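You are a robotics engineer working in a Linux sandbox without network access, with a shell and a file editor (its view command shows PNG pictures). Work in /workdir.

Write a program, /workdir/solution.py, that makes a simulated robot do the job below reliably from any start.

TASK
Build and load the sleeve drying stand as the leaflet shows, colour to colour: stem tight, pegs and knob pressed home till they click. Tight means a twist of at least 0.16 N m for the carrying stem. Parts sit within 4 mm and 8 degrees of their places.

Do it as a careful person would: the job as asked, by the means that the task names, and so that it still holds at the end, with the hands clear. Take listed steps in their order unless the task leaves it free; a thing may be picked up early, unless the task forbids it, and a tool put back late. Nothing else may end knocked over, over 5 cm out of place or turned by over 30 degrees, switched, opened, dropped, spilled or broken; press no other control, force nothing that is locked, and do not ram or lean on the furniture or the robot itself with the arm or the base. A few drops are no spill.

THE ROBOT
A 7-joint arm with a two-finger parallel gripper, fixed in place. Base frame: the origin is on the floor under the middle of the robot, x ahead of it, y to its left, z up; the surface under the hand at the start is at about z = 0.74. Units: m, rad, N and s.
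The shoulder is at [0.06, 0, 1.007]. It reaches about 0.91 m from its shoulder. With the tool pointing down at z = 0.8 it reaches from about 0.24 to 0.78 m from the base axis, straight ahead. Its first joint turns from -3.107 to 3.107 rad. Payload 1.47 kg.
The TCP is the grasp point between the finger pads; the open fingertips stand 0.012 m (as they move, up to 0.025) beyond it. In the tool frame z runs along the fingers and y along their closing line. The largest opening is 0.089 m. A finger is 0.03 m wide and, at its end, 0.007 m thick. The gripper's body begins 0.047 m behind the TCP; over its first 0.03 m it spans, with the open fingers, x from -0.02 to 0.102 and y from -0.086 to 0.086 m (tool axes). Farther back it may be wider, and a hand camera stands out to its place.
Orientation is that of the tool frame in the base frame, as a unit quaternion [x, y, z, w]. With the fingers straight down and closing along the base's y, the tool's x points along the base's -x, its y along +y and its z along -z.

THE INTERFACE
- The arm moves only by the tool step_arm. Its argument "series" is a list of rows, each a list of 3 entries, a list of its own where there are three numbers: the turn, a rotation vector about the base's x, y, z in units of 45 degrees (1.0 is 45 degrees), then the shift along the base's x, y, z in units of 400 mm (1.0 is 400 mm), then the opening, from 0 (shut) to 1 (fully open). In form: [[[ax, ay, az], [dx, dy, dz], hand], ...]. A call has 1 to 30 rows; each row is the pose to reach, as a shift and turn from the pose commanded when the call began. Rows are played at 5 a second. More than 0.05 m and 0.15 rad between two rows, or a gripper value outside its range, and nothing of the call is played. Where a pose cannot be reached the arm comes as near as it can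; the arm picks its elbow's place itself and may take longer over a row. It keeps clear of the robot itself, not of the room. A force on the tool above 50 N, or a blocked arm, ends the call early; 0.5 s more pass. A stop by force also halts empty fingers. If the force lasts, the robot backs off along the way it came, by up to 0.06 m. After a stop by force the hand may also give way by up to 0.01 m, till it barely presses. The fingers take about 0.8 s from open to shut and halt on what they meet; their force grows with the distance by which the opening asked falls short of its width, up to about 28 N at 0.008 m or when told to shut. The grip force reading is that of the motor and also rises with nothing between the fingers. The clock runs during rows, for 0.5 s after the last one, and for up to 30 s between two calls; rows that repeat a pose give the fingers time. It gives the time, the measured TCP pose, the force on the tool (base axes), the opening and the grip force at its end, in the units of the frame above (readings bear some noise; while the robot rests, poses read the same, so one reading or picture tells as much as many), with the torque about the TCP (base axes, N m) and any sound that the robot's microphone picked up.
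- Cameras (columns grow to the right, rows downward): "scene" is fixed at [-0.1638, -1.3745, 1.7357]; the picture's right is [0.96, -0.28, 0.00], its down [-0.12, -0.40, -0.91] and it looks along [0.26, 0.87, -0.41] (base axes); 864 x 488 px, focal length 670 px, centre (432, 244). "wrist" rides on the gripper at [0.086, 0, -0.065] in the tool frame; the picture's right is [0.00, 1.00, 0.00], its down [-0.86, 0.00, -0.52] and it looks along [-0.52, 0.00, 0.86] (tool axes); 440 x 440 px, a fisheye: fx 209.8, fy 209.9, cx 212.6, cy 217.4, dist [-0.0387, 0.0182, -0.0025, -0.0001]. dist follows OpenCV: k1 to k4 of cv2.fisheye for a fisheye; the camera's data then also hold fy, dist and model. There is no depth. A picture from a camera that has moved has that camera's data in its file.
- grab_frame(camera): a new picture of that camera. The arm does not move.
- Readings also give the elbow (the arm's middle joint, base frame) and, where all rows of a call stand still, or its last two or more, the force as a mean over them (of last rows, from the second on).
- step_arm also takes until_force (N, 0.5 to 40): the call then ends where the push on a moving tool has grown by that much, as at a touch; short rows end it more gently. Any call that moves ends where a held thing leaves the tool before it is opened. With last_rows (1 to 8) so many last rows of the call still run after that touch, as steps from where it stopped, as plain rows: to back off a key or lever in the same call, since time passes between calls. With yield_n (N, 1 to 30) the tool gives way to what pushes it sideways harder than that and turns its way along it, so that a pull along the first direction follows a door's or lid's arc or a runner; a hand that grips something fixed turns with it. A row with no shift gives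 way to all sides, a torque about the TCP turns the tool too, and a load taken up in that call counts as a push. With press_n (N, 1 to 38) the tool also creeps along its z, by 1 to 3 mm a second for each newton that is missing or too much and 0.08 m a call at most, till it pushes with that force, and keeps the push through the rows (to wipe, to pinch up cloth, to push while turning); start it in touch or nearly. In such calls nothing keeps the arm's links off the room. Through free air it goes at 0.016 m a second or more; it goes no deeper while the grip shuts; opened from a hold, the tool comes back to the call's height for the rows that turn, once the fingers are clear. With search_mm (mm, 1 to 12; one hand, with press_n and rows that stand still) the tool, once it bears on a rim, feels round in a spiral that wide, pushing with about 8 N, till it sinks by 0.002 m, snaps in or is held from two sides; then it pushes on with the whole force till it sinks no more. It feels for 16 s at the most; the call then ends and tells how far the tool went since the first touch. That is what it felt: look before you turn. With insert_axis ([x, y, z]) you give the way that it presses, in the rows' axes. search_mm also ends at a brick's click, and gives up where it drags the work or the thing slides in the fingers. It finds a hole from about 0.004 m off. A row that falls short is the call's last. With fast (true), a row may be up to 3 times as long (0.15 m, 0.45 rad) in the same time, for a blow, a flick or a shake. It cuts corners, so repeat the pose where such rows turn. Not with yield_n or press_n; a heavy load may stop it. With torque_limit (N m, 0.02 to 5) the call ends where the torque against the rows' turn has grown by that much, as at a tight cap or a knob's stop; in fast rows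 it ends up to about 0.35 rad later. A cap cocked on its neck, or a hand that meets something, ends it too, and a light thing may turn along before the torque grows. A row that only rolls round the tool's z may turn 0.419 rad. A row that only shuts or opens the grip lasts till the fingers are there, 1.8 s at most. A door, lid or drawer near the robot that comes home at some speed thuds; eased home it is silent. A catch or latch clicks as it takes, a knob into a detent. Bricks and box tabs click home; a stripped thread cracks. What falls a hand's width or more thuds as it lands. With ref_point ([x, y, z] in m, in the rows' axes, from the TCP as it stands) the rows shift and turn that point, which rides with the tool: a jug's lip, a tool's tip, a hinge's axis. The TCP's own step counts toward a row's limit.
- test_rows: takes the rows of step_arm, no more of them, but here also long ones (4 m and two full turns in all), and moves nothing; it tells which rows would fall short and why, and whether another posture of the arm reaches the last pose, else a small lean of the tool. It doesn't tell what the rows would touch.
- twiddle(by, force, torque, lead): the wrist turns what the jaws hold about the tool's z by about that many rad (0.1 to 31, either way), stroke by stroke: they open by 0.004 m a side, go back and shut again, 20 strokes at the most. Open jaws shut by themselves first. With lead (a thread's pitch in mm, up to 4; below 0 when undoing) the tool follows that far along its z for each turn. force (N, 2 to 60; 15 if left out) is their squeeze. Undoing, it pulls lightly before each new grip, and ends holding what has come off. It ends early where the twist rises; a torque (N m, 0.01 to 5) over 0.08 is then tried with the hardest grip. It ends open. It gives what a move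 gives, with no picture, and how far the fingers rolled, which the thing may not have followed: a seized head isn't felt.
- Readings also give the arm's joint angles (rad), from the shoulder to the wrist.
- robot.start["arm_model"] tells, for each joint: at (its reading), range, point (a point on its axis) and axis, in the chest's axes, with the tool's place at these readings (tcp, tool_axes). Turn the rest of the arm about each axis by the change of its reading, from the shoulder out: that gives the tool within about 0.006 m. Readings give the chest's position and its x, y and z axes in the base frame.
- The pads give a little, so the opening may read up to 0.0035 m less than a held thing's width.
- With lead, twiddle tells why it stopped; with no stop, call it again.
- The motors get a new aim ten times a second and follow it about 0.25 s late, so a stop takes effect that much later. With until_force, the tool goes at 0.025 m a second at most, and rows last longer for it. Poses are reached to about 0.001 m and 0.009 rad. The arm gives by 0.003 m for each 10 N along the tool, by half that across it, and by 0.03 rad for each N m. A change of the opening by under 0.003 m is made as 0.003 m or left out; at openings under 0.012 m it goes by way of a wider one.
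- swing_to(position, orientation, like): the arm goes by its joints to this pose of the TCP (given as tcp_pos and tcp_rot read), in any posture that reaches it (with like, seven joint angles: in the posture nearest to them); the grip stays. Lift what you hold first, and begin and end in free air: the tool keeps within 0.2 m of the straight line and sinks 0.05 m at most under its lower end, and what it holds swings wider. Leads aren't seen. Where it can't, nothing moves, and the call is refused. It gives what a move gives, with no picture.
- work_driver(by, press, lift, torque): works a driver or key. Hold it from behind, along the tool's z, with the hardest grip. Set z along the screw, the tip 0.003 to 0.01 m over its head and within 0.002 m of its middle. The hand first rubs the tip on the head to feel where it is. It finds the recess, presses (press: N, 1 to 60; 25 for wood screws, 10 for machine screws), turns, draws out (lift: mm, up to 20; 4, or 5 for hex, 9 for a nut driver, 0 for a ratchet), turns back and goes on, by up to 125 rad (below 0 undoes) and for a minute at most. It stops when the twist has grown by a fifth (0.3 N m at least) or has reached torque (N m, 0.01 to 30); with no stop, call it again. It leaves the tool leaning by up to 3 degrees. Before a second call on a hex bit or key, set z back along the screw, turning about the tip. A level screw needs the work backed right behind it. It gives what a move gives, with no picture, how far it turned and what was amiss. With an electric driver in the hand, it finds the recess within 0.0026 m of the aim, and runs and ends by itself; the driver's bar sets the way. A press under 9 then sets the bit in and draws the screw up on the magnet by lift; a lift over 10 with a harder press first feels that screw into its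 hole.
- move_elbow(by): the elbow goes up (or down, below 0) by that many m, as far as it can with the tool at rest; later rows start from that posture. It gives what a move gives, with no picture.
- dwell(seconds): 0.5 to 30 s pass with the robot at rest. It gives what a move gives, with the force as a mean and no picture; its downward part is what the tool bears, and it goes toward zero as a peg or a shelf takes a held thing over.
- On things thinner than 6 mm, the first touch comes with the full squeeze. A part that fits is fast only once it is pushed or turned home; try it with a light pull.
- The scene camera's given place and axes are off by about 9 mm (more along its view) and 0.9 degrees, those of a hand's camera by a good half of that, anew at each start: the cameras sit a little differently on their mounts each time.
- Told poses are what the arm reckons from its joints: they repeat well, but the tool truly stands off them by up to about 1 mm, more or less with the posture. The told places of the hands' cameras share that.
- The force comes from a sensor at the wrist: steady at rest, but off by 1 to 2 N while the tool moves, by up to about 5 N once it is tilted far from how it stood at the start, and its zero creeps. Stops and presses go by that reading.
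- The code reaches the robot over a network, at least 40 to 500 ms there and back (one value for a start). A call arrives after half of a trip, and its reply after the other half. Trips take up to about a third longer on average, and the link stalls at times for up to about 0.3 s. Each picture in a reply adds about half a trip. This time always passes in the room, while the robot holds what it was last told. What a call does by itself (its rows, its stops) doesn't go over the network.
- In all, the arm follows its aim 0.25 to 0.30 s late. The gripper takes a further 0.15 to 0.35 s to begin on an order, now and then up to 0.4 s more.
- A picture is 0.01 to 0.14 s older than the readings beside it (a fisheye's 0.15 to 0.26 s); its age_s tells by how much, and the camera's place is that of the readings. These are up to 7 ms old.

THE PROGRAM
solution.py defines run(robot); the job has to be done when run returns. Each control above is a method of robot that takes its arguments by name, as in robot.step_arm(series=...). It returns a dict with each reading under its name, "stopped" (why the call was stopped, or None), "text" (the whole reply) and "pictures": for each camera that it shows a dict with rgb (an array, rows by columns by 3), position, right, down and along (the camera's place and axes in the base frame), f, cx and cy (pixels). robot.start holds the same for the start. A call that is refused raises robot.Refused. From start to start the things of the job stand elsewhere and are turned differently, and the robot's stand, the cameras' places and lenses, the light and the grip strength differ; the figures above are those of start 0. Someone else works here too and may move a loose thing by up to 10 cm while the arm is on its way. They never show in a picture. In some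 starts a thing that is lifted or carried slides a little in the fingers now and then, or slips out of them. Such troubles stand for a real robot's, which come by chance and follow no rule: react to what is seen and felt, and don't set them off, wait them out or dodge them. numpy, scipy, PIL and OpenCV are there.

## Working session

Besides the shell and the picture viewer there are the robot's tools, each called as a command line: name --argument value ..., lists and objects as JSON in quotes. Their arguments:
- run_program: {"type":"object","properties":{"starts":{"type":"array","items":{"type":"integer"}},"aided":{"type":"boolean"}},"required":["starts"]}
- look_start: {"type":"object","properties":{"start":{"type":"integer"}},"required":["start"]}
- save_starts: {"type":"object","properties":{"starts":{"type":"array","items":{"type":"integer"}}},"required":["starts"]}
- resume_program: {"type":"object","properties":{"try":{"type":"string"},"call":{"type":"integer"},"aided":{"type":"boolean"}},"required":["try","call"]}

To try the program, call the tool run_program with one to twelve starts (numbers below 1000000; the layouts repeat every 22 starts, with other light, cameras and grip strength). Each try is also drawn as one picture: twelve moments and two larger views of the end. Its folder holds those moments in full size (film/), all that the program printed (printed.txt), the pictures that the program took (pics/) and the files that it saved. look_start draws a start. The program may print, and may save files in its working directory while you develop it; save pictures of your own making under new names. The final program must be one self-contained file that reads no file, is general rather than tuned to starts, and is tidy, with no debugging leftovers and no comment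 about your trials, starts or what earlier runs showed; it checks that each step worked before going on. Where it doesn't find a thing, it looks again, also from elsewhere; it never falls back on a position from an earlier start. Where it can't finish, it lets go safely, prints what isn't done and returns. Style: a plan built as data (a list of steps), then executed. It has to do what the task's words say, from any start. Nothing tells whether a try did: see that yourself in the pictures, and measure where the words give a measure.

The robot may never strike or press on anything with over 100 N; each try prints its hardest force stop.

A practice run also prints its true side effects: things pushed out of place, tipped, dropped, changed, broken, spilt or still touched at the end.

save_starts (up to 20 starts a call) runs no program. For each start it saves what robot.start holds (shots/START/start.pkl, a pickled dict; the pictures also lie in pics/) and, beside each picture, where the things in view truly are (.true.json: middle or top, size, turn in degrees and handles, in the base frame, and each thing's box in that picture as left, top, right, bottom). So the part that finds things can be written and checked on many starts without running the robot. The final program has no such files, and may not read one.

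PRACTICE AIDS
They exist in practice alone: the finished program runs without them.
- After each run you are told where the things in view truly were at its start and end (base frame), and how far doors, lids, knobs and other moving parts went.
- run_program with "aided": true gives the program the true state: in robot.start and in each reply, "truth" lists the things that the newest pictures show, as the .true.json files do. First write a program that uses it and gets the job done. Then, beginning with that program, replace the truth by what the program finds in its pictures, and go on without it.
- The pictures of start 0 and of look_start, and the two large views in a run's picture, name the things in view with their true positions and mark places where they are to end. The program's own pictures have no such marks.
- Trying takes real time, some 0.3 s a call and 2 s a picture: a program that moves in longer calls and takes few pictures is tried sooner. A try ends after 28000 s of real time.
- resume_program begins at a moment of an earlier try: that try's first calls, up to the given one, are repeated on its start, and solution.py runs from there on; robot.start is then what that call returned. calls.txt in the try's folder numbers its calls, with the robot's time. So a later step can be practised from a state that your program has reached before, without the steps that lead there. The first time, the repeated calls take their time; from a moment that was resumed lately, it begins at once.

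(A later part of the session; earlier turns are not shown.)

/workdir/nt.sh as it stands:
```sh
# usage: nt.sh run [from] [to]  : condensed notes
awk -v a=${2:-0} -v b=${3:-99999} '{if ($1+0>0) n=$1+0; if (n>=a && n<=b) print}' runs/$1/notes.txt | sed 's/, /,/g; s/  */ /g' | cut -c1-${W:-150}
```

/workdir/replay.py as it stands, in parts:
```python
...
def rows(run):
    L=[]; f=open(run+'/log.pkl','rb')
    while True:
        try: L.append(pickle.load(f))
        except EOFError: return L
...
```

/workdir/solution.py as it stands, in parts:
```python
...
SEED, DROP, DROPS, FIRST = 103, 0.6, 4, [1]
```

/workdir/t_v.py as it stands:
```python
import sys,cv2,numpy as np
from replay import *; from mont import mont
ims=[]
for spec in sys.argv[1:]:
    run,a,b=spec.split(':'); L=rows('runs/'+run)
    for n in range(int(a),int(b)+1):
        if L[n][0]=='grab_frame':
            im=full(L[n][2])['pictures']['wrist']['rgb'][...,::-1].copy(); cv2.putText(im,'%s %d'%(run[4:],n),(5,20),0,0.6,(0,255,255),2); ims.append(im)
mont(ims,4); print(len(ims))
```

run_program --starts '[2,11,13,4,7,9,10,14,15,17]' --aided true

```text
start 2: the program ran to its end; ended at 745 s after 381 calls; force stops 0; side effects: none; picture: runs/022_start2/film.png
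truly, at the start (base frame, m): drain plate middle [0.684, 0.426, 0.759], turned -80.0 degrees; pink drip collar middle [0.406, 0.286, 0.754], turned -78.0 degrees; pink washed sleeve middle [0.478, -0.276, 0.799], turned -100.0 degrees; blue drip collar middle [0.508, 0.481, 0.754], turned 89.0 degrees; blue washed sleeve middle [0.607, -0.062, 0.799], turned -117.0 degrees; yellow drip collar middle [0.478, 0.262, 0.754], turned -20.0 degrees; yellow washed sleeve middle [0.577, -0.246, 0.799], turned -96.0 degrees; green drip collar middle [0.427, 0.444, 0.754], turned 115.0 degrees; green washed sleeve middle [0.439, -0.059, 0.799], turned -28.0 degrees; carrying stem middle [0.685, -0.22, 0.807], turned -90.0 degrees; red knob middle [0.469, 0.087, 0.764], turned -105.0 degrees; drying peg middle [0.545, 0.465, 0.806], turned -90.0 degrees; drying peg middle [0.545, 0.407, 0.806], turned -90.0 degrees; drying peg middle [0.545, 0.349, 0.806], turned -90.0 degrees; drying peg middle [0.545, 0.291, 0.806], turned -90.0 degrees; drying stand work board middle [0.57, 0.12, 0.754], turned -90.0 degrees
truly, at the end (base frame, m): drain plate middle [0.6, 0.12, 0.781], turned -90.0 degrees; pink drip collar middle [0.406, 0.286, 0.754], turned -78.0 degrees; pink washed sleeve middle [0.478, -0.276, 0.799], turned -100.0 degrees; blue drip collar middle [0.508, 0.481, 0.754], turned 89.0 degrees; blue washed sleeve middle [0.607, -0.062, 0.799], turned -117.0 degrees; yellow drip collar middle [0.478, 0.262, 0.754], turned -20.0 degrees; yellow washed sleeve middle [0.502, 0.095, 0.78], turned -143.0 degrees; green drip collar middle [0.427, 0.444, 0.754], turned 115.0 degrees; green washed sleeve middle [0.439, -0.059, 0.799], turned -28.0 degrees; carrying stem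 middle [0.6, 0.12, 0.846], turned 13.0 degrees; red knob middle [0.6, 0.12, 0.907], turned -135.0 degrees; drying peg middle [0.545, 0.465, 0.806], turned -90.0 degrees; drying peg middle [0.545, 0.407, 0.806], turned -90.0 degrees; drying peg middle [0.545, 0.349, 0.806], turned -90.0 degrees; drying peg middle [0.545, 0.291, 0.806], turned -90.0 degrees; drying stand foot middle [0.6, 0.12, 0.776], turned -90.0 degrees
truly, parts that move: battery pack A latch turns from 0 (shut) to 60 (open) degrees: 0 at the start, 0 to 0 on the way, 0 at the end
The stand is built and loaded.

start 11: the program ran to its end; ended at 1346 s after 847 calls; force stops 0; side effects: none; picture: runs/022_start11/film.png
truly, at the start (base frame, m): drain plate middle [0.662, 0.45, 0.759], turned 84.0 degrees; pink drip collar middle [0.438, 0.235, 0.754], turned 130.0 degrees; pink washed sleeve middle [0.608, -0.108, 0.799], turned 114.0 degrees; blue drip collar middle [0.496, 0.532, 0.754], turned 115.0 degrees; blue washed sleeve middle [0.404, 0.083, 0.799], turned 1.0 degrees; yellow drip collar middle [0.479, 0.375, 0.754], turned 96.0 degrees; yellow washed sleeve middle [0.732, -0.26, 0.759], turned -175.0 degrees; green drip collar middle [0.396, 0.6, 0.752], turned -151.0 degrees; green washed sleeve middle [0.735, 0.212, 0.799], turned -55.0 degrees; carrying stem middle [0.685, -0.12, 0.807], turned -90.0 degrees; red knob middle [0.42, 0.381, 0.764], turned 35.0 degrees; drying peg middle [0.545, 0.565, 0.806], turned -90.0 degrees; drying peg middle [0.545, 0.507, 0.806], turned -90.0 degrees; drying peg middle [0.545, 0.449, 0.806], turned -90.0 degrees; drying peg middle [0.545, 0.391, 0.806], turned -90.0 degrees; drying stand work board middle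 [0.57, 0.22, 0.754], turned -90.0 degrees
truly, at the end (base frame, m): drain plate middle [0.599, 0.22, 0.781], turned 90.0 degrees; pink drip collar middle [0.438, 0.235, 0.754], turned 130.0 degrees; pink washed sleeve middle [0.608, -0.108, 0.799], turned 114.0 degrees; blue drip collar middle [0.496, 0.532, 0.754], turned 115.0 degrees; blue washed sleeve middle [0.404, 0.083, 0.799], turned 1.0 degrees; yellow drip collar middle [0.479, 0.375, 0.754], turned 96.0 degrees; yellow washed sleeve middle [0.732, -0.26, 0.759], turned -175.0 degrees; green drip collar middle [0.395, 0.6, 0.752], turned -151.0 degrees; green washed sleeve middle [0.735, 0.212, 0.799], turned -55.0 degrees; carrying stem middle [0.6, 0.22, 0.846], turned -25.0 degrees; red knob middle [0.6, 0.22, 0.908], turned 38.0 degrees; drying peg middle [0.545, 0.565, 0.806], turned -90.0 degrees; drying peg middle [0.545, 0.507, 0.806], turned -90.0 degrees; drying peg middle [0.545, 0.449, 0.806], turned -90.0 degrees; drying peg middle [0.545, 0.391, 0.806], turned -90.0 degrees; drying stand foot middle [0.6, 0.22, 0.776], turned -90.0 degrees
Not done: knob

start 13: the program ran to its end; ended at 555 s after 263 calls; force stops 0; side effects: none; picture: runs/022_start13/film.png
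truly, at the start (base frame, m): drain plate middle [0.555, 0.34, 0.759], turned -90.0 degrees; pink drip collar middle [0.329, 0.063, 0.754], turned -2.0 degrees; pink washed sleeve middle [0.339, -0.17, 0.799], turned 121.0 degrees; blue drip collar middle [0.293, 0.353, 0.751], turned 90.0 degrees; blue washed sleeve middle [0.523, -0.136, 0.8], turned 92.0 degrees; yellow drip collar middle [0.609, 0.214, 0.754], turned 87.0 degrees; yellow washed sleeve middle [0.434, -0.258, 0.799], turned -109.0 degrees; green drip collar middle [0.426, 0.467, 0.754], turned 64.0 degrees; green washed sleeve middle [0.638, 0.068, 0.799], turned -75.0 degrees; carrying stem middle [0.585, -0.27, 0.807], turned -90.0 degrees; red knob middle [0.366, -0.033, 0.764], turned 12.0 degrees; drying peg middle [0.445, 0.415, 0.806], turned -90.0 degrees; drying peg middle [0.445, 0.357, 0.806], turned -90.0 degrees; drying peg middle [0.445, 0.299, 0.806], turned -90.0 degrees; drying peg middle [0.445, 0.241, 0.806], turned -90.0 degrees; green touch-up pot middle [0.697, 0.34, 0.775], turned -90.0 degrees
truly, at the end (base frame, m): drain plate middle [0.5, 0.071, 0.781], turned -88.0 degrees; pink drip collar middle [0.329, 0.063, 0.754], turned -2.0 degrees; pink washed sleeve middle [0.339, -0.17, 0.799], turned 121.0 degrees; blue drip collar middle [0.292, 0.353, 0.751], turned 90.0 degrees; blue washed sleeve middle [0.523, -0.136, 0.8], turned 93.0 degrees; yellow drip collar middle [0.609, 0.214, 0.754], turned 87.0 degrees; yellow washed sleeve middle [0.434, -0.258, 0.799], turned -109.0 degrees; green drip collar middle [0.426, 0.467, 0.754], turned 64.0 degrees; green washed sleeve middle [0.638, 0.068, 0.799], turned -75.0 degrees; carrying stem middle [0.5, 0.072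, 0.846], turned 50.0 degrees; red knob middle [0.5, 0.072, 0.907], turned -1.0 degrees; drying peg middle [0.445, 0.415, 0.806], turned -90.0 degrees; drying peg middle [0.445, 0.357, 0.806], turned -90.0 degrees; drying peg middle [0.445, 0.299, 0.806], turned -90.0 degrees; drying peg middle [0.445, 0.241, 0.806], turned -90.0 degrees; drying stand foot middle [0.5, 0.072, 0.776], turned -88.0 degrees
The stand is built and loaded.

start 4: the program ran to its end; ended at 1229 s after 637 calls; force stops 0; side effects: none; picture: runs/022_start4/film.png
truly, at the start (base frame, m): drain plate middle [0.677, 0.411, 0.759], turned -84.0 degrees; pink drip collar middle [0.722, 0.208, 0.754], turned -175.0 degrees; pink washed sleeve middle [0.701, -0.306, 0.759], turned 178.0 degrees; blue drip collar middle [0.442, 0.406, 0.754], turned 119.0 degrees; blue washed sleeve middle [0.607, 0.009, 0.799], turned 148.0 degrees; yellow drip collar middle [0.42, 0.225, 0.754], turned -63.0 degrees; yellow washed sleeve middle [0.444, -0.1, 0.799], turned 29.0 degrees; green drip collar middle [0.397, 0.509, 0.753], turned -51.0 degrees; green washed sleeve middle [0.7, -0.009, 0.799], turned -47.0 degrees; carrying stem middle [0.685, -0.17, 0.807], turned -90.0 degrees; red knob middle [0.444, 0.165, 0.764], turned 164.0 degrees; drying peg middle [0.545, 0.515, 0.806], turned -90.0 degrees; drying peg middle [0.545, 0.457, 0.806], turned -90.0 degrees; drying peg middle [0.545, 0.399, 0.806], turned -90.0 degrees; drying peg middle [0.545, 0.341, 0.806], turned -90.0 degrees; drying stand work board middle [0.57, 0.17, 0.754], turned -90.0 degrees
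truly, at the end (base frame, m): drain plate middle [0.6, 0.17, 0.781], turned -90.0 degrees; pink drip collar middle [0.722, 0.208, 0.754], turned -175.0 degrees; pink washed sleeve middle [0.701, -0.306, 0.759], turned 178.0 degrees; blue drip collar middle [0.442, 0.406, 0.754], turned 119.0 degrees; blue washed sleeve middle [0.607, 0.009, 0.799], turned 148.0 degrees; yellow drip collar middle [0.42, 0.225, 0.754], turned -63.0 degrees; yellow washed sleeve middle [0.444, -0.1, 0.799], turned 29.0 degrees; green drip collar middle [0.397, 0.509, 0.753], turned -51.0 degrees; green washed sleeve middle [0.452, 0.061, 0.799], turned -46.0 degrees; carrying stem middle [0.746, 0.064, 0.757], turned -30.0 degrees; red knob middle [0.444, 0.165, 0.764], turned 164.0 degrees; drying peg middle [0.545, 0.515, 0.806], turned -90.0 degrees; drying peg middle [0.545, 0.457, 0.806], turned -90.0 degrees; drying peg middle [0.545, 0.399, 0.806], turned -90.0 degrees; drying peg middle [0.545, 0.341, 0.806], turned -90.0 degrees; drying stand leaflet middle [0.87, 0.16, 0.873], turned -89.0 degrees
Not done: stem, knob

start 7: the program ran to its end; ended at 1403 s after 755 calls; force stops 0; side effects: stand knob on the floor; picture: runs/022_start7/film.png
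truly, at the start (base frame, m): drain plate middle [0.548, 0.541, 0.759], turned 84.0 degrees; pink drip collar middle [0.48, 0.38, 0.754], turned 125.0 degrees; pink washed sleeve middle [0.264, -0.118, 0.799], turned -92.0 degrees; blue drip collar middle [0.309, 0.504, 0.754], turned -27.0 degrees; blue washed sleeve middle [0.405, 0.031, 0.799], turned -139.0 degrees; yellow drip collar middle [0.572, 0.29, 0.754], turned 136.0 degrees; yellow washed sleeve middle [0.26, -0.039, 0.799], turned -43.0 degrees; green drip collar middle [0.365, 0.626, 0.752], turned 163.0 degrees; green washed sleeve middle [0.32, 0.041, 0.799], turned -6.0 degrees; carrying stem middle [0.535, -0.12, 0.807], turned -90.0 degrees; red knob middle [0.291, 0.314, 0.764], turned 155.0 degrees; drying peg middle [0.395, 0.565, 0.806], turned -90.0 degrees; drying peg middle [0.395, 0.507, 0.806], turned -90.0 degrees; drying peg middle [0.395, 0.449, 0.806], turned -90.0 degrees; drying peg middle [0.395, 0.391, 0.806], turned -90.0 degrees; drying stand foot middle [0.45, 0.22, 0.776], turned -90.0 degrees
truly, at the end (base frame, m): drain plate middle [0.449, 0.22, 0.781], turned 90.0 degrees; pink drip collar middle [0.48, 0.38, 0.754], turned 125.0 degrees; pink washed sleeve middle [0.264, -0.118, 0.799], turned -92.0 degrees; blue drip collar middle [0.309, 0.504, 0.754], turned -27.0 degrees; blue washed sleeve middle [0.405, 0.031, 0.799], turned -139.0 degrees; yellow drip collar middle [0.572, 0.29, 0.754], turned 136.0 degrees; yellow washed sleeve middle [0.26, -0.039, 0.799], turned -43.0 degrees; green drip collar middle [0.365, 0.626, 0.752], turned 162.0 degrees; green washed sleeve middle [0.319, 0.041, 0.799], turned -6.0 degrees; carrying stem middle [0.45, 0.22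, 0.846], turned -9.0 degrees; drying peg middle [0.395, 0.565, 0.806], turned -90.0 degrees; drying peg middle [0.395, 0.507, 0.806], turned -90.0 degrees; drying peg middle [0.395, 0.449, 0.806], turned -90.0 degrees; drying peg middle [0.395, 0.391, 0.806], turned -90.0 degrees; green touch-up pot middle [0.647, 0.49, 0.775], turned -90.0 degrees; wax pot middle [0.647, 0.57, 0.771], turned -90.0 degrees
Not done: knob

start 9: the program ran to its end; ended at 565 s after 280 calls; force stops 0; side effects: none; picture: runs/022_start9/film.png
truly, at the start (base frame, m): drain plate middle [0.561, 0.305, 0.759], turned -60.0 degrees; pink drip collar middle [0.379, 0.132, 0.754], turned 94.0 degrees; pink washed sleeve middle [0.638, -0.258, 0.799], turned -104.0 degrees; blue drip collar middle [0.308, 0.435, 0.754], turned 42.0 degrees; blue washed sleeve middle [0.684, 0.014, 0.787], turned -27.0 degrees; yellow drip collar middle [0.352, 0.039, 0.754], turned -123.0 degrees; yellow washed sleeve middle [0.554, -0.17, 0.799], turned 14.0 degrees; green drip collar middle [0.296, 0.328, 0.752], turned 39.0 degrees; green washed sleeve middle [0.32, -0.089, 0.799], turned -116.0 degrees; carrying stem middle [0.585, -0.27, 0.807], turned -90.0 degrees; red knob middle [0.39, -0.036, 0.764], turned 146.0 degrees; drying peg middle [0.445, 0.415, 0.806], turned -90.0 degrees; drying peg middle [0.445, 0.357, 0.806], turned -90.0 degrees; drying peg middle [0.445, 0.299, 0.806], turned -90.0 degrees; drying peg middle [0.445, 0.241, 0.806], turned -90.0 degrees; drying stand foot middle [0.5, 0.07, 0.776], turned -90.0 degrees
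truly, at the end (base frame, m): drain plate middle [0.501, 0.071, 0.781], turned -90.0 degrees; pink drip collar middle [0.379, 0.132, 0.754], turned 94.0 degrees; pink washed sleeve middle [0.638, -0.258, 0.799], turned -104.0 degrees; blue drip collar middle [0.308, 0.435, 0.754], turned 42.0 degrees; blue washed sleeve middle [0.684, 0.014, 0.787], turned -27.0 degrees; yellow drip collar middle [0.348, 0.04, 0.754], turned -119.0 degrees; yellow washed sleeve middle [0.554, -0.17, 0.799], turned 14.0 degrees; green drip collar middle [0.295, 0.328, 0.752], turned 38.0 degrees; green washed sleeve middle [0.32, -0.089, 0.799], turned -116.0 degrees; carrying stem middle [0.5, 0.07, 0.846], turned -25.0 degrees; red knob middle [0.5, 0.07, 0.907], turned 65.0 degrees; drying peg middle [0.445, 0.415, 0.806], turned -90.0 degrees; drying peg middle [0.445, 0.357, 0.806], turned -90.0 degrees; drying peg middle [0.445, 0.299, 0.806], turned -90.0 degrees; drying peg middle [0.445, 0.241, 0.806], turned -90.0 degrees; drying stand foot middle [0.5, 0.07, 0.776], turned -90.0 degrees
The stand is built and loaded.

start 10: the program ran to its end; ended at 1929 s after 1034 calls; force stops 0; side effects: none; picture: runs/022_start10/film.png
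truly, at the start (base frame, m): drain plate middle [0.592, 0.516, 0.759], turned 98.0 degrees; pink drip collar middle [0.355, 0.33, 0.754], turned -90.0 degrees; pink washed sleeve middle [0.587, -0.056, 0.799], turned 97.0 degrees; blue drip collar middle [0.339, 0.537, 0.754], turned -146.0 degrees; blue washed sleeve middle [0.483, -0.012, 0.799], turned -175.0 degrees; yellow drip collar middle [0.382, 0.076, 0.754], turned -65.0 degrees; yellow washed sleeve middle [0.595, -0.251, 0.79], turned 166.0 degrees; green drip collar middle [0.324, 0.466, 0.754], turned -115.0 degrees; green washed sleeve middle [0.635, 0.122, 0.799], turned 103.0 degrees; carrying stem middle [0.585, -0.17, 0.807], turned -90.0 degrees; red knob middle [0.365, 0.164, 0.764], turned 113.0 degrees; drying peg middle [0.445, 0.515, 0.806], turned -90.0 degrees; drying peg middle [0.445, 0.457, 0.806], turned -90.0 degrees; drying peg middle [0.445, 0.399, 0.806], turned -90.0 degrees; drying peg middle [0.445, 0.341, 0.806], turned -90.0 degrees; drying stand foot middle [0.5, 0.17, 0.776], turned -90.0 degrees
truly, at the end (base frame, m): drain plate middle [0.5, 0.17, 0.781], turned 91.0 degrees; pink drip collar middle [0.355, 0.33, 0.754], turned -90.0 degrees; pink washed sleeve middle [0.587, -0.056, 0.799], turned 97.0 degrees; blue drip collar middle [0.339, 0.537, 0.754], turned -146.0 degrees; blue washed sleeve middle [0.483, -0.012, 0.799], turned -175.0 degrees; yellow drip collar middle [0.382, 0.076, 0.754], turned -65.0 degrees; yellow washed sleeve middle [0.595, -0.251, 0.79], turned 166.0 degrees; green drip collar middle [0.324, 0.466, 0.754], turned -115.0 degrees; green washed sleeve middle [0.635, 0.122, 0.799], turned 103.0 degrees; carrying stem middle [0.474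, 0.194, 0.842], turned 6.0 degrees; red knob middle [0.365, 0.164, 0.764], turned 113.0 degrees; drying peg middle [0.445, 0.515, 0.806], turned -90.0 degrees; drying peg middle [0.445, 0.457, 0.806], turned -90.0 degrees; drying peg middle [0.445, 0.399, 0.806], turned -90.0 degrees; drying peg middle [0.445, 0.341, 0.806], turned -90.0 degrees; drying stand foot middle [0.5, 0.17, 0.776], turned -90.0 degrees
Not done: stem, knob

start 14: the program ran to its end; ended at 1567 s after 764 calls; force stops 0; side effects: none; picture: runs/022_start14/film.png
truly, at the start (base frame, m): drain plate middle [0.607, 0.416, 0.759], turned -90.0 degrees; pink drip collar middle [0.426, 0.218, 0.754], turned 101.0 degrees; pink washed sleeve middle [0.597, -0.099, 0.799], turned -25.0 degrees; blue drip collar middle [0.338, 0.435, 0.75], turned -98.0 degrees; blue washed sleeve middle [0.379, -0.003, 0.799], turned -166.0 degrees; yellow drip collar middle [0.66, 0.033, 0.754], turned 178.0 degrees; yellow washed sleeve middle [0.548, -0.257, 0.79], turned -86.0 degrees; green drip collar middle [0.343, 0.557, 0.751], turned 1.0 degrees; green washed sleeve middle [0.46, -0.01, 0.802], turned -90.0 degrees; carrying stem middle [0.635, -0.17, 0.807], turned -90.0 degrees; red knob middle [0.398, 0.142, 0.764], turned -14.0 degrees; drying peg middle [0.495, 0.515, 0.806], turned -90.0 degrees; drying peg middle [0.495, 0.457, 0.806], turned -90.0 degrees; drying peg middle [0.495, 0.399, 0.806], turned -90.0 degrees; drying peg middle [0.495, 0.341, 0.806], turned -90.0 degrees; drying stand work board middle [0.52, 0.17, 0.754], turned -90.0 degrees
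truly, at the end (base frame, m): drain plate middle [0.55, 0.169, 0.781], turned -90.0 degrees; pink drip collar middle [0.422, 0.222, 0.754], turned 103.0 degrees; pink washed sleeve middle [0.597, -0.099, 0.799], turned -25.0 degrees; blue drip collar middle [0.337, 0.435, 0.75], turned -98.0 degrees; blue washed sleeve middle [0.379, -0.003, 0.799], turned -166.0 degrees; yellow drip collar middle [0.66, 0.033, 0.754], turned 178.0 degrees; yellow washed sleeve middle [0.548, -0.257, 0.79], turned -86.0 degrees; green drip collar middle [0.342, 0.557, 0.751], turned 2.0 degrees; green washed sleeve middle [0.46, -0.01, 0.802], turned -90.0 degrees; carrying stem middle [0.55, 0.17, 0.846], turned -55.0 degrees; red knob middle [0.549, 0.17, 0.908], turned -96.0 degrees; drying peg middle [0.495, 0.515, 0.806], turned -90.0 degrees; drying peg middle [0.495, 0.457, 0.806], turned -90.0 degrees; drying peg middle [0.495, 0.399, 0.806], turned -90.0 degrees; drying peg middle [0.495, 0.341, 0.806], turned -90.0 degrees; green touch-up pot middle [0.747, 0.44, 0.775], turned -90.0 degrees
Not done: knob

start 15: the program ran to its end; ended at 407 s after 191 calls; force stops 0; side effects: none; picture: runs/022_start15/film.png
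truly, at the start (base frame, m): drain plate middle [0.654, 0.527, 0.759], turned -64.0 degrees; pink drip collar middle [0.614, 0.333, 0.754], turned 61.0 degrees; pink washed sleeve middle [0.697, -0.038, 0.799], turned 152.0 degrees; blue drip collar middle [0.384, 0.445, 0.75], turned 91.0 degrees; blue washed sleeve middle [0.615, -0.027, 0.8], turned 8.0 degrees; yellow drip collar middle [0.406, 0.241, 0.754], turned 115.0 degrees; yellow washed sleeve middle [0.539, -0.172, 0.799], turned -120.0 degrees; green drip collar middle [0.492, 0.436, 0.754], turned 170.0 degrees; green washed sleeve middle [0.469, -0.015, 0.799], turned -69.0 degrees; carrying stem middle [0.685, -0.17, 0.807], turned -90.0 degrees; red knob middle [0.418, 0.057, 0.764], turned 147.0 degrees; drying peg middle [0.545, 0.515, 0.806], turned -90.0 degrees; drying peg middle [0.545, 0.457, 0.806], turned -90.0 degrees; drying peg middle [0.545, 0.399, 0.806], turned -90.0 degrees; drying peg middle [0.545, 0.341, 0.806], turned -90.0 degrees; drying stand work board middle [0.57, 0.17, 0.754], turned -90.0 degrees
truly, at the end (base frame, m): drain plate middle [0.599, 0.171, 0.781], turned -89.0 degrees; pink drip collar middle [0.614, 0.333, 0.754], turned 61.0 degrees; pink washed sleeve middle [0.697, -0.038, 0.799], turned 152.0 degrees; blue drip collar middle [0.384, 0.445, 0.75], turned 91.0 degrees; blue washed sleeve middle [0.615, -0.027, 0.8], turned 8.0 degrees; yellow drip collar middle [0.406, 0.241, 0.754], turned 115.0 degrees; yellow washed sleeve middle [0.539, -0.172, 0.799], turned -120.0 degrees; green drip collar middle [0.492, 0.436, 0.754], turned 170.0 degrees; green washed sleeve middle [0.469, -0.015, 0.799], turned -69.0 degrees; carrying stem middle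 [0.6, 0.17, 0.846], turned -69.0 degrees; red knob middle [0.6, 0.17, 0.907], turned -101.0 degrees; drying peg middle [0.545, 0.515, 0.806], turned -90.0 degrees; drying peg middle [0.545, 0.457, 0.806], turned -90.0 degrees; drying peg middle [0.545, 0.399, 0.806], turned -90.0 degrees; drying peg middle [0.545, 0.341, 0.806], turned -90.0 degrees; drying stand foot middle [0.6, 0.17, 0.776], turned -90.0 degrees
The stand is built and loaded.

start 17: the program ran to its end; ended at 1705 s after 1127 calls; force stops 0; side effects: none; picture: runs/022_start17/film.png
truly, at the start (base frame, m): drain plate middle [0.488, 0.304, 0.759], turned 93.0 degrees; pink drip collar middle [0.335, 0.23, 0.754], turned -120.0 degrees; pink washed sleeve middle [0.265, -0.253, 0.799], turned 98.0 degrees; blue drip collar middle [0.266, 0.319, 0.754], turned 71.0 degrees; blue washed sleeve middle [0.583, -0.06, 0.799], turned -116.0 degrees; yellow drip collar middle [0.258, 0.239, 0.754], turned 57.0 degrees; yellow washed sleeve middle [0.463, -0.24, 0.8], turned 100.0 degrees; green drip collar middle [0.333, 0.316, 0.754], turned 89.0 degrees; green washed sleeve middle [0.267, -0.095, 0.799], turned -146.0 degrees; carrying stem middle [0.535, -0.27, 0.807], turned -90.0 degrees; red knob middle [0.336, 0.015, 0.764], turned -40.0 degrees; drying peg middle [0.395, 0.415, 0.806], turned -90.0 degrees; drying peg middle [0.395, 0.357, 0.806], turned -90.0 degrees; drying peg middle [0.395, 0.299, 0.806], turned -90.0 degrees; drying peg middle [0.395, 0.241, 0.806], turned -90.0 degrees; drying stand foot middle [0.45, 0.07, 0.776], turned -90.0 degrees
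truly, at the end (base frame, m): drain plate middle [0.441, 0.069, 0.781], turned 90.0 degrees; pink drip collar middle [0.335, 0.23, 0.754], turned -120.0 degrees; pink washed sleeve middle [0.265, -0.253, 0.799], turned 98.0 degrees; blue drip collar middle [0.266, 0.319, 0.754], turned 71.0 degrees; blue washed sleeve middle [0.586, -0.056, 0.799], turned -113.0 degrees; yellow drip collar middle [0.258, 0.239, 0.754], turned 57.0 degrees; yellow washed sleeve middle [0.463, -0.24, 0.8], turned 100.0 degrees; green drip collar middle [0.333, 0.316, 0.754], turned 89.0 degrees; green washed sleeve middle [0.267, -0.095, 0.799], turned -146.0 degrees; carrying stem middle [0.441, 0.068, 0.846], turned 106.0 degrees; red knob middle [0.441, 0.068, 0.908], turned -31.0 degrees; drying peg middle [0.395, 0.415, 0.806], turned -90.0 degrees; drying peg middle [0.395, 0.357, 0.806], turned -90.0 degrees; drying peg middle [0.395, 0.299, 0.806], turned -90.0 degrees; drying peg middle [0.395, 0.241, 0.806], turned -90.0 degrees; drying stand foot middle [0.441, 0.068, 0.776], turned -90.0 degrees
KeyError: 'too long'
```

```bash
cd /workdir; mkdir -p old/v022; cp src/*.py solution.py old/v022/; cat > ev.sh <<'E'
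# unusual events only
for r in "$@"; do echo "== $r"; grep -vE "^ *[0-9]+ +(bench|grip|pick|held|slid|foot|post|hole|put|push|seated\?|done|twiddle|moved|find_foot)|^cpu" $r/notes.txt | sed 's/, /,/g; s/  */ /g; s/stopped in row 5: it sank and bears again.*/SANK/; s/INJECTED drop of/DROP/' | uniq | cut -c1-${W:-110} | head -${N:-14}; done
E
N=26 sh ev.sh runs/022_start{11,14,17,4}
```

```text
== runs/022_start11
 [DROP knob at [0.6034,0.2231,0.9557]]
knob: the knob left the fingers
 135 search knob sure 0.45
 174 search knob sure 0.45
 186 search knob sure 0.45
 225 search knob sure 0.45
knob: the knob was not found
 278 search knob sure 0.45
 317 search knob sure 0.45
knob: the knob was not found
 358 search knob sure 0.45
 397 search knob sure 0.45
knob: the knob was not found
 450 search knob sure 0.45
 489 search knob sure 0.45
knob: the knob was not found
 542 search knob sure 0.45
 581 search knob sure 0.45
knob: the knob was not found
 622 search knob sure 0.45
 661 search knob sure 0.45
knob: the knob was not found
 714 search knob sure 0.45
 753 search knob sure 0.45
knob: the knob was not found
 806 search knob sure 0.45
== runs/022_start14
 [DROP knob at [0.5446,0.1734,0.9271]]
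knob: the knob left the fingers
 [call 120 heard thud]
 133 search knob sure 0.49 [449.1,190.4,768.2] [-0.67,0.37,0.64] T[-1,1,-3] t64
 145 search knob sure 0.58 [448.2,190.2,764.8] [-0.83,0.35,0.44] T[0,1,0] t64
 151 gone? pink collar T[-4,6,0] t0
knob: something near the knob has moved
 178 search pink collar sure 0.93 [422.8,220.0,753.7] [0.0,0.0,1.0] T[0,2,0] t0
 190 search pink collar sure 0.85 [422.5,220.3,753.6] [0.0,0.0,1.0] T[0,2,0] t0
 [DROP knob at [0.5325,0.1671,0.93]]
knob: the knob left the fingers
 222 search knob sure 0.45
 261 search knob sure 0.45
 273 search knob sure 0.45
 312 search knob sure 0.45
knob: the knob was not found
 365 search knob sure 0.45
 404 search knob sure 0.45
knob: the knob was not found
 457 search knob sure 0.45
 496 search knob sure 0.45
knob: the knob was not found
 537 search knob sure 0.45
 576 search knob sure 0.45
knob: the knob was not found
 629 search knob sure 0.45
== runs/022_start17
 [DROP stem at [0.4571,0.0023,0.9765]]
stem: the stem left the fingers
 100 search stem sure 0.70 [552.6,-78.0,761.4] [0.85,-0.43,-0.3] T[-8,6,0] t86
 112 search stem sure 0.78 [545.0,-71.4,760.2] [-0.91,0.42,0.06] T[0,-2,1] t86
 [DROP stem at [0.4347,0.0557,0.9265]]
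stem: the stem left the fingers
 153 search stem sure 0.70
 192 search stem sure 0.76 [450.3,70.1,851.0] [0.0,-0.01,1.0] T[0,0,0] t0
 204 search stem sure 0.66 [450.0,70.1,830.1] [-0.0,-0.01,1.0] T[0,0,21] t0
stem: the stem is not on its seat
 285 search stem sure 0.77 [438.4,0.6,788.8] [-0.04,-0.98,-0.19] T[0,-1,0] t101
 297 search stem sure 0.78 [438.5,0.3,788.6] [-0.03,-0.98,-0.2] T[0,0,0] t101
 303 gone? blue sleeve T[2,4,0] t0
stem: something near the stem has moved
 330 search blue sleeve sure 0.95 [586.1,-55.1,798.5] [0.0,0.0,1.0] T[0,-1,0] t0
 342 search blue sleeve sure 0.86 [586.0,-55.4,797.9] [0.0,0.0,1.0] T[0,-1,1] t0
 [DROP knob at [0.4418,0.0685,0.9581]]
knob: the knob left the fingers
 419 search knob sure 0.45
 458 search knob sure 0.45
 470 search knob sure 0.45
 509 search knob sure 0.45
knob: the knob was not found
 562 search knob sure 0.45
 601 search knob sure 0.45
knob: the knob was not found
== runs/022_start4
 [DROP stem at [0.6057,0.1672,0.9253]]
stem: the stem left the fingers
 104 search stem sure 0.70
 143 search stem sure 0.65 [749.8,62.6,762.9] [0.49,0.87,-0.11] T[-3,1,-6] t94
 155 search stem sure 0.72 [747.2,64.2,756.8] [0.41,0.91,-0.07] T[0,0,0] t94
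 172 set down green sleeve [451.8,61.1,799.0]
 186 search green sleeve sure 0.82 [452.7,60.9,799.0] [0.0,0.0,1.0] T[-1,0,0] t0
 198 search green sleeve sure 0.78 [452.6,60.9,798.6] [0.0,0.0,1.0] T[-1,0,0] t0
stem: no way was found to take hold of the stem
 224 search stem sure 0.70
 263 search stem sure 0.65 [747.6,64.6,764.5] [0.51,0.85,-0.15] T[-2,-1,-7] t94
 275 search stem sure 0.71 [745.9,65.0,755.5] [0.41,0.91,-0.07] T[0,-1,1] t94
stem: no way was found to take hold of the stem
 289 search stem sure 0.70
 328 search stem sure 0.65 [749.3,63.4,763.4] [0.46,0.88,-0.1] T[-3,1,-6] t94
 340 search stem sure 0.72 [746.0,64.7,756.0] [0.41,0.91,-0.06] T[0,-1,1] t94
stem: no way was found to take hold of the stem
 366 search stem sure 0.70
 405 search stem sure 0.66 [748.9,63.9,763.0] [0.48,0.86,-0.14] T[-3,0,-6] t94
 417 search stem sure 0.71 [746.1,64.8,755.9] [0.41,0.91,-0.06] T[0,-1,1] t94
stem: no way was found to take hold of the stem
 443 search stem sure 0.73 [746.0,65.0,756.5] [0.42,0.91,-0.05] T[0,-1,1] t94
 455 search stem sure 0.70 [746.3,65.1,755.7] [0.41,0.91,-0.07] T[0,-1,1] t94
stem: no way was found to take hold of the stem
 469 search stem sure 0.74 [745.8,64.8,756.7] [0.42,0.91,-0.07] T[0,-1,0] t94
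 481 search stem sure 0.72 [746.0,64.8,756.0] [0.42,0.91,-0.06] T[0,-1,1] t94
```

```bash
cd /workdir; N=22 sh ev.sh runs/022_start{10,7,2,13,9,15}; sh nt.sh 022_start17 204 275
```

```text
== runs/022_start10
 58 search 2 h -0.3 [0.8,-1.5] SANK
 [DROP stem at [0.6387,-0.195,0.9804]]
stem: the stem left the fingers
 103 search stem sure 0.73 [657.2,-192.0,758.3] [0.96,-0.27,-0.09] T[1,0,-2] t94
 115 search stem sure 0.71 [657.8,-191.4,757.1] [0.95,-0.29,-0.07] T[0,-1,-1] t94
 [DROP stem at [0.6914,-0.2039,0.9112]]
stem: the stem left the fingers
 152 search stem sure 0.70
 191 search stem sure 0.60 [650.0,-203.5,753.8] [-0.92,0.34,0.21] T[-2,-2,3] t95
 203 search stem sure 0.70 [648.4,-205.0,757.5] [0.97,-0.24,-0.08] T[0,-1,-1] t95
 [DROP stem at [0.4845,0.1666,0.8981]]
stem: the stem left the fingers
 236 search stem sure 0.70
 275 search stem sure 0.56 [507.0,183.7,851.8] [0.03,-0.01,1.0] T[3,6,-3] t25
 287 search stem sure 0.50
 299 search stem sure 0.45
 338 search stem sure 0.66 [790.4,409.6,796.4] [0.0,0.0,1.0] T[-280,-220,53] t25
 350 search stem sure 0.61 [798.8,409.8,796.6] [0.0,0.0,1.0] T[-289,-220,52] t25
stem: no way was found to take hold of the stem
 373 search stem sure 0.70
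 412 search stem sure 0.55 [506.8,184.2,851.0] [0.04,-0.01,1.0] T[3,6,-2] t25
 424 search stem sure 0.50
== runs/022_start7
knob: the knob is not where it was
 122 search knob sure 0.74 [290.0,313.5,764.7] [0.0,0.0,1.0] T[1,0,-1] t0
 134 search knob sure 0.68 [290.3,313.5,764.8] [0.0,0.0,1.0] T[1,0,-1] t0
 [DROP knob at [0.2919,0.3116,0.9114]]
knob: the knob left the fingers
 171 search knob sure 0.77 [343.4,350.0,757.4] [0.01,-0.5,0.87] T[2,-1,7] t180
 183 search knob sure 0.69 [343.9,349.1,764.2] [-0.0,0.0,-1.0] T[1,0,0] t180
 [DROP knob at [0.3002,0.3583,0.807]]
 [call 197 heard thud]
knob: the knob left the fingers
 213 search knob sure 0.45
 252 search knob sure 0.45
 264 search knob sure 0.45
 303 search knob sure 0.45
knob: the knob was not found
 356 search knob sure 0.45
 395 search knob sure 0.45
knob: the knob was not found
 448 search knob sure 0.45
 487 search knob sure 0.45
knob: the knob was not found
 528 search knob sure 0.45
== runs/022_start2
plate: the plate left the fingers
 76 search plate sure 0.73 [681.9,427.0,760.1] [0.01,0.0,1.0] T[0,0,-1] t0
 88 search plate sure 0.79 [681.7,427.1,760.5] [0.0,-0.0,1.0] T[0,0,-1] t0
plate: the plate left the fingers
 126 search plate sure 0.74 [681.9,426.9,760.0] [0.0,-0.0,1.0] T[0,0,-1] t0
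 138 search plate sure 0.79 [681.8,426.8,760.3] [0.0,-0.0,1.0] T[0,0,-1] t0
 [DROP stem at [0.6582,-0.2101,0.9803]]
stem: the stem left the fingers
 198 search stem sure 0.75 [614.9,-213.7,763.5] [-0.98,0.19,0.03] T[0,1,-2] t86
 210 search stem sure 0.73 [614.9,-213.2,761.5] [-0.98,0.19,0.05] T[0,0,-1] t86
 [DROP yellow sleeve at [0.4475,0.1688,0.8686]]
stem: the yellow sleeve left the fingers
stem: a move was stopped: the held thing left the tool; the commanded pose is now the measured one
 240 search yellow sleeve sure 0.74 [507.3,99.9,782.0] [-0.68,0.67,-0.31] T[0,0,0] t73
 252 search yellow sleeve sure 0.75 [506.9,100.0,781.6] [-0.68,0.67,-0.31] T[0,0,0] t73
 [DROP stem at [0.5998,0.0811,1.024]]
stem: the stem left the fingers
 291 search stem sure 0.83 [604.7,40.0,787.0] [0.39,-0.91,-0.17] T[0,0,-2] t99
 303 search stem sure 0.87 [604.9,40.3,786.0] [0.38,-0.91,-0.14] T[0,0,-1] t99
 357 search 2 h 0.3 [-0.72,-0.21] SANK
The stand is built and loaded.
== runs/022_start13
plate: the plate is not where it was
 72 search plate sure 0.70 [574.9,387.7,759.0] [0.0,0.0,1.0] T[0,0,0] t0
 84 search plate sure 0.70 [575.0,387.7,759.2] [0.0,-0.0,1.0] T[0,0,0] t0
 [DROP stem at [0.5041,0.0706,0.9075]]
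stem: the stem left the fingers
 150 search stem sure 0.77 [451.5,-9.7,786.7] [-0.46,-0.87,-0.18] T[1,0,-1] t98
 162 search stem sure 0.79 [451.4,-9.9,785.6] [-0.47,-0.87,-0.15] T[1,0,0] t98
The stand is built and loaded.
== runs/022_start9
 [DROP knob at [0.3982,-0.0294,0.9105]]
knob: the knob left the fingers
 126 search knob sure 0.86 [386.1,32.8,764.9] [-0.0,0.03,-1.0] T[0,0,-1] t180
 138 search knob sure 0.77 [385.9,32.8,764.1] [-0.01,0.01,-1.0] T[0,0,0] t180
 154 set down knob [371.1,240.6,765.8]
 169 search knob sure 0.48 [371.9,242.0,763.3] [0.0,0.0,1.0] T[0,-2,4] t90
 181 search knob sure 0.50
 220 search knob sure 0.60 [371.9,240.5,767.0] [-0.01,1.0,-0.0] T[0,0,0] t90
 232 search knob sure 0.54 [372.0,240.6,767.3] [-0.0,1.0,0.01] T[0,-1,0] t90
 250 search 2 h -0.1 [0.0,1.4] None
The stand is built and loaded.
== runs/022_start15
 59 search 2 h 5.0 [-1.2,-0.5] SANK
 [DROP knob at [0.6005,0.1717,0.9392]]
knob: the knob left the fingers
 [call 118 heard thud]
 131 search knob sure 0.74 [500.4,93.1,765.5] [0.79,0.41,0.45] T[0,0,0] t64
 143 search knob sure 0.75 [500.4,92.8,765.0] [0.8,0.41,0.45] T[0,0,0] t64
 149 gone? yellow sleeve T[0,0,1] t0
 161 search 2 h 0.2 [1.8,-2.6] SANK
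The stand is built and loaded.
 204 search stem sure 0.66 [450.0,70.1,830.1] [-0.0,-0.01,1.0] T[0,0,21] t0
 204 grip stem cost 0.0 margin 0.006 leans 0.35 0.0
 209 pick stem sure 0.72 [-0.36,-0.03,-0.0]
 213 held 25.6 [0.19,-0.26,0.36] [-1.0,-0.5,0.5]
 218 slid [-5.4,0.5,-11.1] [-0.1,-2.3,0.0] T[0,-2,10] t2
 218 moved 10.0 0.50 0.80
 231 find_foot [0.6,0.58] [441.4,69.0,749.6] -0.28 [[0.441,0.068,0.776]]
 235 slid [0.5,-0.2,-1.7] [-0.05,0.5,0.0] T[-1,-1,8] t4
 235 moved 0.6 0.75 0.75
 235 foot 0.75 131 [-0.41,-0.19,0.0]
 239 put stem h -1.5 depth 7 gap 0 [0.04,-0.03] T[0,-2,8] t3
 247 twiddle 0.0 [441.4,68.6,895.2] the jaws are shut,and hold nothing
 248 twiddle 0.0 [441.4,68.6,895.2] the jaws are shut,and hold nothing
 249 twiddle 0.0 [441.4,68.6,895.2] the jaws are shut,and hold nothing
 250 twiddle 0.0 [441.4,68.6,895.2] the jaws are shut,and hold nothing
 251 twiddle 0.0 [441.4,68.6,895.2] the jaws are shut,and hold nothing
 252 twiddle 0.0 [441.4,68.6,895.2] the jaws are shut,and hold nothing
 253 twiddle 0.0 [441.4,68.6,895.2] the jaws are shut,and hold nothing
 254 twiddle 0.0 [441.4,68.6,895.2] the jaws are shut,and hold nothing
 259 seated? stem sure 0.38 [4.2,-2.5,-0.1] [-1.2,-1.8,0.0] T[-6,-68,-57] t101
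 271 find_foot [0.62,0.62] [441.3,68.8,749.7] -0.25 [[0.441,0.068,0.776]]
 271 seated? stem sure 0.40 [3.6,-1.2,1.7] [-0.5,-2.0,0.0] T[-5,-68,-59] t101
stem: the stem is not on its seat
```

```bash
cd /workdir; sh nt.sh 022_start2 39 160 | grep -v find_foot; cat > t_calls.py <<'E'
import sys,numpy as np
from replay import *
L=rows('runs/'+sys.argv[1])
for n in range(int(sys.argv[2]),int(sys.argv[3])+1):
    name,kw,o=L[n]
    if isinstance(o,str): print(n,name,o[:100]); continue
    if name=='grab_frame': print(n,'pic'); continue
    s=kw.get('series'); print(n,name,len(s) if s else '',(np.array(s[-1][1])*400).round(1).tolist() if s else '',{k:v for k,v in kw.items() if k not in('series','position','orientation','like')} or '',(np.array(o['tcp_pos'])*1e3).round(1).tolist(),o['contact_force'],'w%.1f'%(o['grip_width']*1e3),'g',o['grasp_force'],str(o['stopped'] or '')[:50],o.get('heard') or '')
E
python3 t_calls.py 022_start2 46 52; python3 t_calls.py 022_start2 96 102
```

```text
 39 bench [600.4,120.0,750.0] []
 39 grip plate cost 1.7 margin 0.006 leans 15.0 15.0
 45 pick plate sure 0.75 [0.24,0.12,-0.27]
 48 held 26.7 [-0.46,0.15,0.83] [-0.5,0.0,0.6]
plate: the plate left the fingers
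 76 search plate sure 0.73 [681.9,427.0,760.1] [0.01,0.0,1.0] T[0,0,-1] t0
 88 search plate sure 0.79 [681.7,427.1,760.5] [0.0,-0.0,1.0] T[0,0,-1] t0
 88 grip plate cost 1.7 margin 0.006 leans 14.9 15.0
 94 pick plate sure 0.81 [0.11,-0.34,-0.27]
 97 held 26.7 [0.2,0.41,0.47] [-0.6,-0.3,0.3]
plate: the plate left the fingers
 126 search plate sure 0.74 [681.9,426.9,760.0] [0.0,-0.0,1.0] T[0,0,-1] t0
 138 search plate sure 0.79 [681.8,426.8,760.3] [0.0,-0.0,1.0] T[0,0,-1] t0
 138 grip plate cost 1.7 margin 0.006 leans 14.9 15.0
 144 pick plate sure 0.83 [0.19,-0.14,-0.15]
 147 held 26.7 [0.1,-0.17,0.61] [-0.7,0.0,0.7]
 152 slid [0.04,0.01,0.14] [-0.01,0.02,-0.09] T[0,0,-1] t0
 152 moved 1.2 0.44 0.43
 152 foot 0.44 58 [-0.2,-1.1,0.0]
 156 put plate h 1.6 depth 32 gap 0 [0.84,0.33] T[0,0,-1] t0
46 step_arm 14 [4.6, 13.7, -53.4] {'until_force': 4} [682.1, 421.2, 783.1] [-0.1, 0.2, 0.2] w39.7 g 0.1  
47 step_arm 1 [0.0, 0.0, 0.0]  [682.1, 421.0, 783.0] [-0.4, 0.0, 0.6] w26.7 g 28.1  
48 step_arm 2 [0.0, 0.0, 0.0]  [682.1, 421.0, 783.0] [-0.5, 0.0, 0.6] w26.7 g 27.8  
49 step_arm 6 [-0.5, 0.1, 130.8]  [681.5, 420.7, 909.0] [-0.2, 0.4, -0.6] w0.0 g 22.5 stopped in row 6: the held thing left the tool; th 
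50 step_arm 5 [0.0, 0.0, 0.0]  [681.7, 420.8, 908.7] [-0.1, 0.2, -0.1] w0.0 g 22.7  
51 swing_to    [581.3, 141.6, 947.5] [-0.3, 0.0, -0.1] w0.0 g 22.8  
52 dwell   {'seconds': 0.5} [581.9, 142.2, 948.0] [-0.1, 0.0, -0.1] w0.0 g 22.9  
96 step_arm 1 [0.0, 0.0, 0.0]  [676.7, 427.8, 782.7] [-0.5, -0.1, 0.2] w26.7 g 27.7  
97 step_arm 2 [0.0, 0.0, 0.0]  [676.7, 427.8, 782.7] [-0.6, -0.3, 0.3] w26.7 g 28.0  
98 step_arm 6 [0.2, 0.4, 130.5]  [676.6, 427.2, 884.1] [-0.3, 0.2, 0.9] w0.0 g 21.4 stopped in row 5: the held thing left the tool; th 
99 step_arm 5 [0.0, 0.0, 0.0]  [676.6, 427.1, 883.8] [-0.5, -0.1, 0.3] w0.0 g 21.9  
100 step_arm 2 [0.0, -0.1, 19.7]  [676.5, 427.1, 902.8] [-0.6, -0.1, 0.3] w0.0 g 22.1  
101 swing_to    [581.7, 142.8, 946.6] [-0.3, 0.1, 0.4] w0.0 g 22.2  
102 dwell   {'seconds': 0.5} [582.0, 142.9, 946.5] [-0.2, -0.1, 0.2] w0.0 g 21.9  
```

```bash
cd /workdir; for r in 018_start3 020_start12; do grep -n -B3 -A4 "plate left" runs/$r/notes.txt | grep -v find_foot | sed 's/, /,/g; s/  */ /g' | cut -c1-110; done; grep -h "grip plate" runs/02[0-2]*/notes.txt | awk '{print $9}' | sort | uniq -c | tr '\n' ' '; python3 t_v.py 022_start2:43:45 022_start2:92:94 022_start2:142:152; python3 t_calls.py 022_start2 145 150;  python3 t_calls.py 021_start2 46 50
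```

```text
3- 51 pick plate sure 0.75 [0.55,-0.38,0.37]
4- 54 held 27.2 [-0.2,0.42,0.6] [0.0,0.4,0.6]
5- [call 55 heard thud]
6:plate: the plate left the fingers
7- 70 search plate sure 0.85 [558.2,341.0,759.4] [0.0,-0.0,1.0] T[0,0,0] t0
8- 82 search plate sure 0.81 [558.3,340.9,759.8] [-0.0,-0.0,1.0] T[0,0,-1] t0
9- 82 grip plate cost 0.3 margin 0.006 leans 0.18 0.0
10- 88 pick plate sure 0.78 [-0.59,-0.06,0.13]
11- 91 held 28.0 [-0.32,-0.25,0.29] [-0.5,-0.1,0.6]
12:plate: the plate left the fingers
13- 108 search plate sure 0.73 [537.9,160.3,781.3] [0.01,0.08,1.0] T[0,0,-1] t4
14- 120 search plate sure 0.73 [537.8,159.7,780.9] [0.0,0.07,1.0] T[0,0,-1] t4
15- 120 grip plate cost 1.2 margin 0.006 leans 11.1 15.0
16- 126 pick plate sure 0.65 [-0.25,0.36,0.13]
3- 39 grip plate cost 1.1 margin 0.006 leans 0.35 0.0
4- 46 pick plate sure 0.77 [0.27,0.0,0.05]
5- 49 held 26.8 [0.51,0.22,0.82] [-0.1,-0.1,2.3]
6:plate: the plate left the fingers
8- 79 search plate sure 0.83 [575.2,505.7,759.5] [0.0,0.0,1.0] T[0,0,-1] t0
9- 91 search plate sure 0.79 [575.2,505.7,759.3] [-0.0,-0.0,1.0] T[0,0,0] t0
10- 91 grip plate cost 1.1 margin 0.006 leans 0.06 0.0
      1 0.06       1 0.08       1 0.1       1 0.11       1 0.15       1 0.17       1 0.19       1 0.24       1 0.25       1 0.28       1 0.35       1 0.36       2 0.43       2 0.44       1 0.47       1 0.48       1 0.49       1 0.53       1 0.54       1 13.7       1 14.6       5 14.9       8 15.0       1 15.1       2 15.2       1 15.4       1 30.0 4
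145 step_arm 14 [14.2, -1.6, -53.3] {'until_force': 4} [676.7, 427.0, 782.5] [-0.3, 0.0, 0.3] w40.0 g 0.0  
146 step_arm 1 [0.0, 0.0, 0.0]  [676.7, 427.1, 782.8] [-0.5, 0.4, 0.6] w26.7 g 27.1  
147 step_arm 2 [0.0, 0.0, 0.0]  [676.7, 427.1, 782.8] [-0.7, 0.0, 0.7] w26.7 g 28.1  
148 step_arm 6 [0.1, -0.2, 130.6]  [677.0, 427.1, 912.4] [-0.3, -0.4, -1.2] w26.7 g 28.3  
149 swing_to    [595.2, 121.4, 910.4] [-0.1, 0.0, -1.1] w26.7 g 27.8  
150 step_arm 3 [0.0, 0.0, -50.0]  [595.0, 121.4, 860.4] [-0.2, 0.1, -0.9] w26.7 g 28.0  
46 step_arm 14 [4.8, 13.3, -53.4] {'until_force': 4} [682.5, 419.7, 781.4] [-0.2, 0.3, -0.1] w39.7 g 0.1  
47 step_arm 1 [0.0, 0.0, 0.0]  [682.6, 419.7, 782.3] [-0.1, 0.0, 0.5] w26.7 g 27.8  
48 step_arm 2 [0.0, 0.0, 0.0]  [682.5, 419.8, 782.3] [-0.5, 0.0, 0.2] w26.7 g 28.0  
49 step_arm 6 [-0.3, -0.8, 130.2]  [682.2, 419.3, 911.6] [-0.5, 0.1, -1.1] w26.7 g 27.8  
50 swing_to    [597.4, 110.2, 911.4] [-0.4, 0.1, -0.1] w38.3 g 0.0 the held thing left the tool 
```

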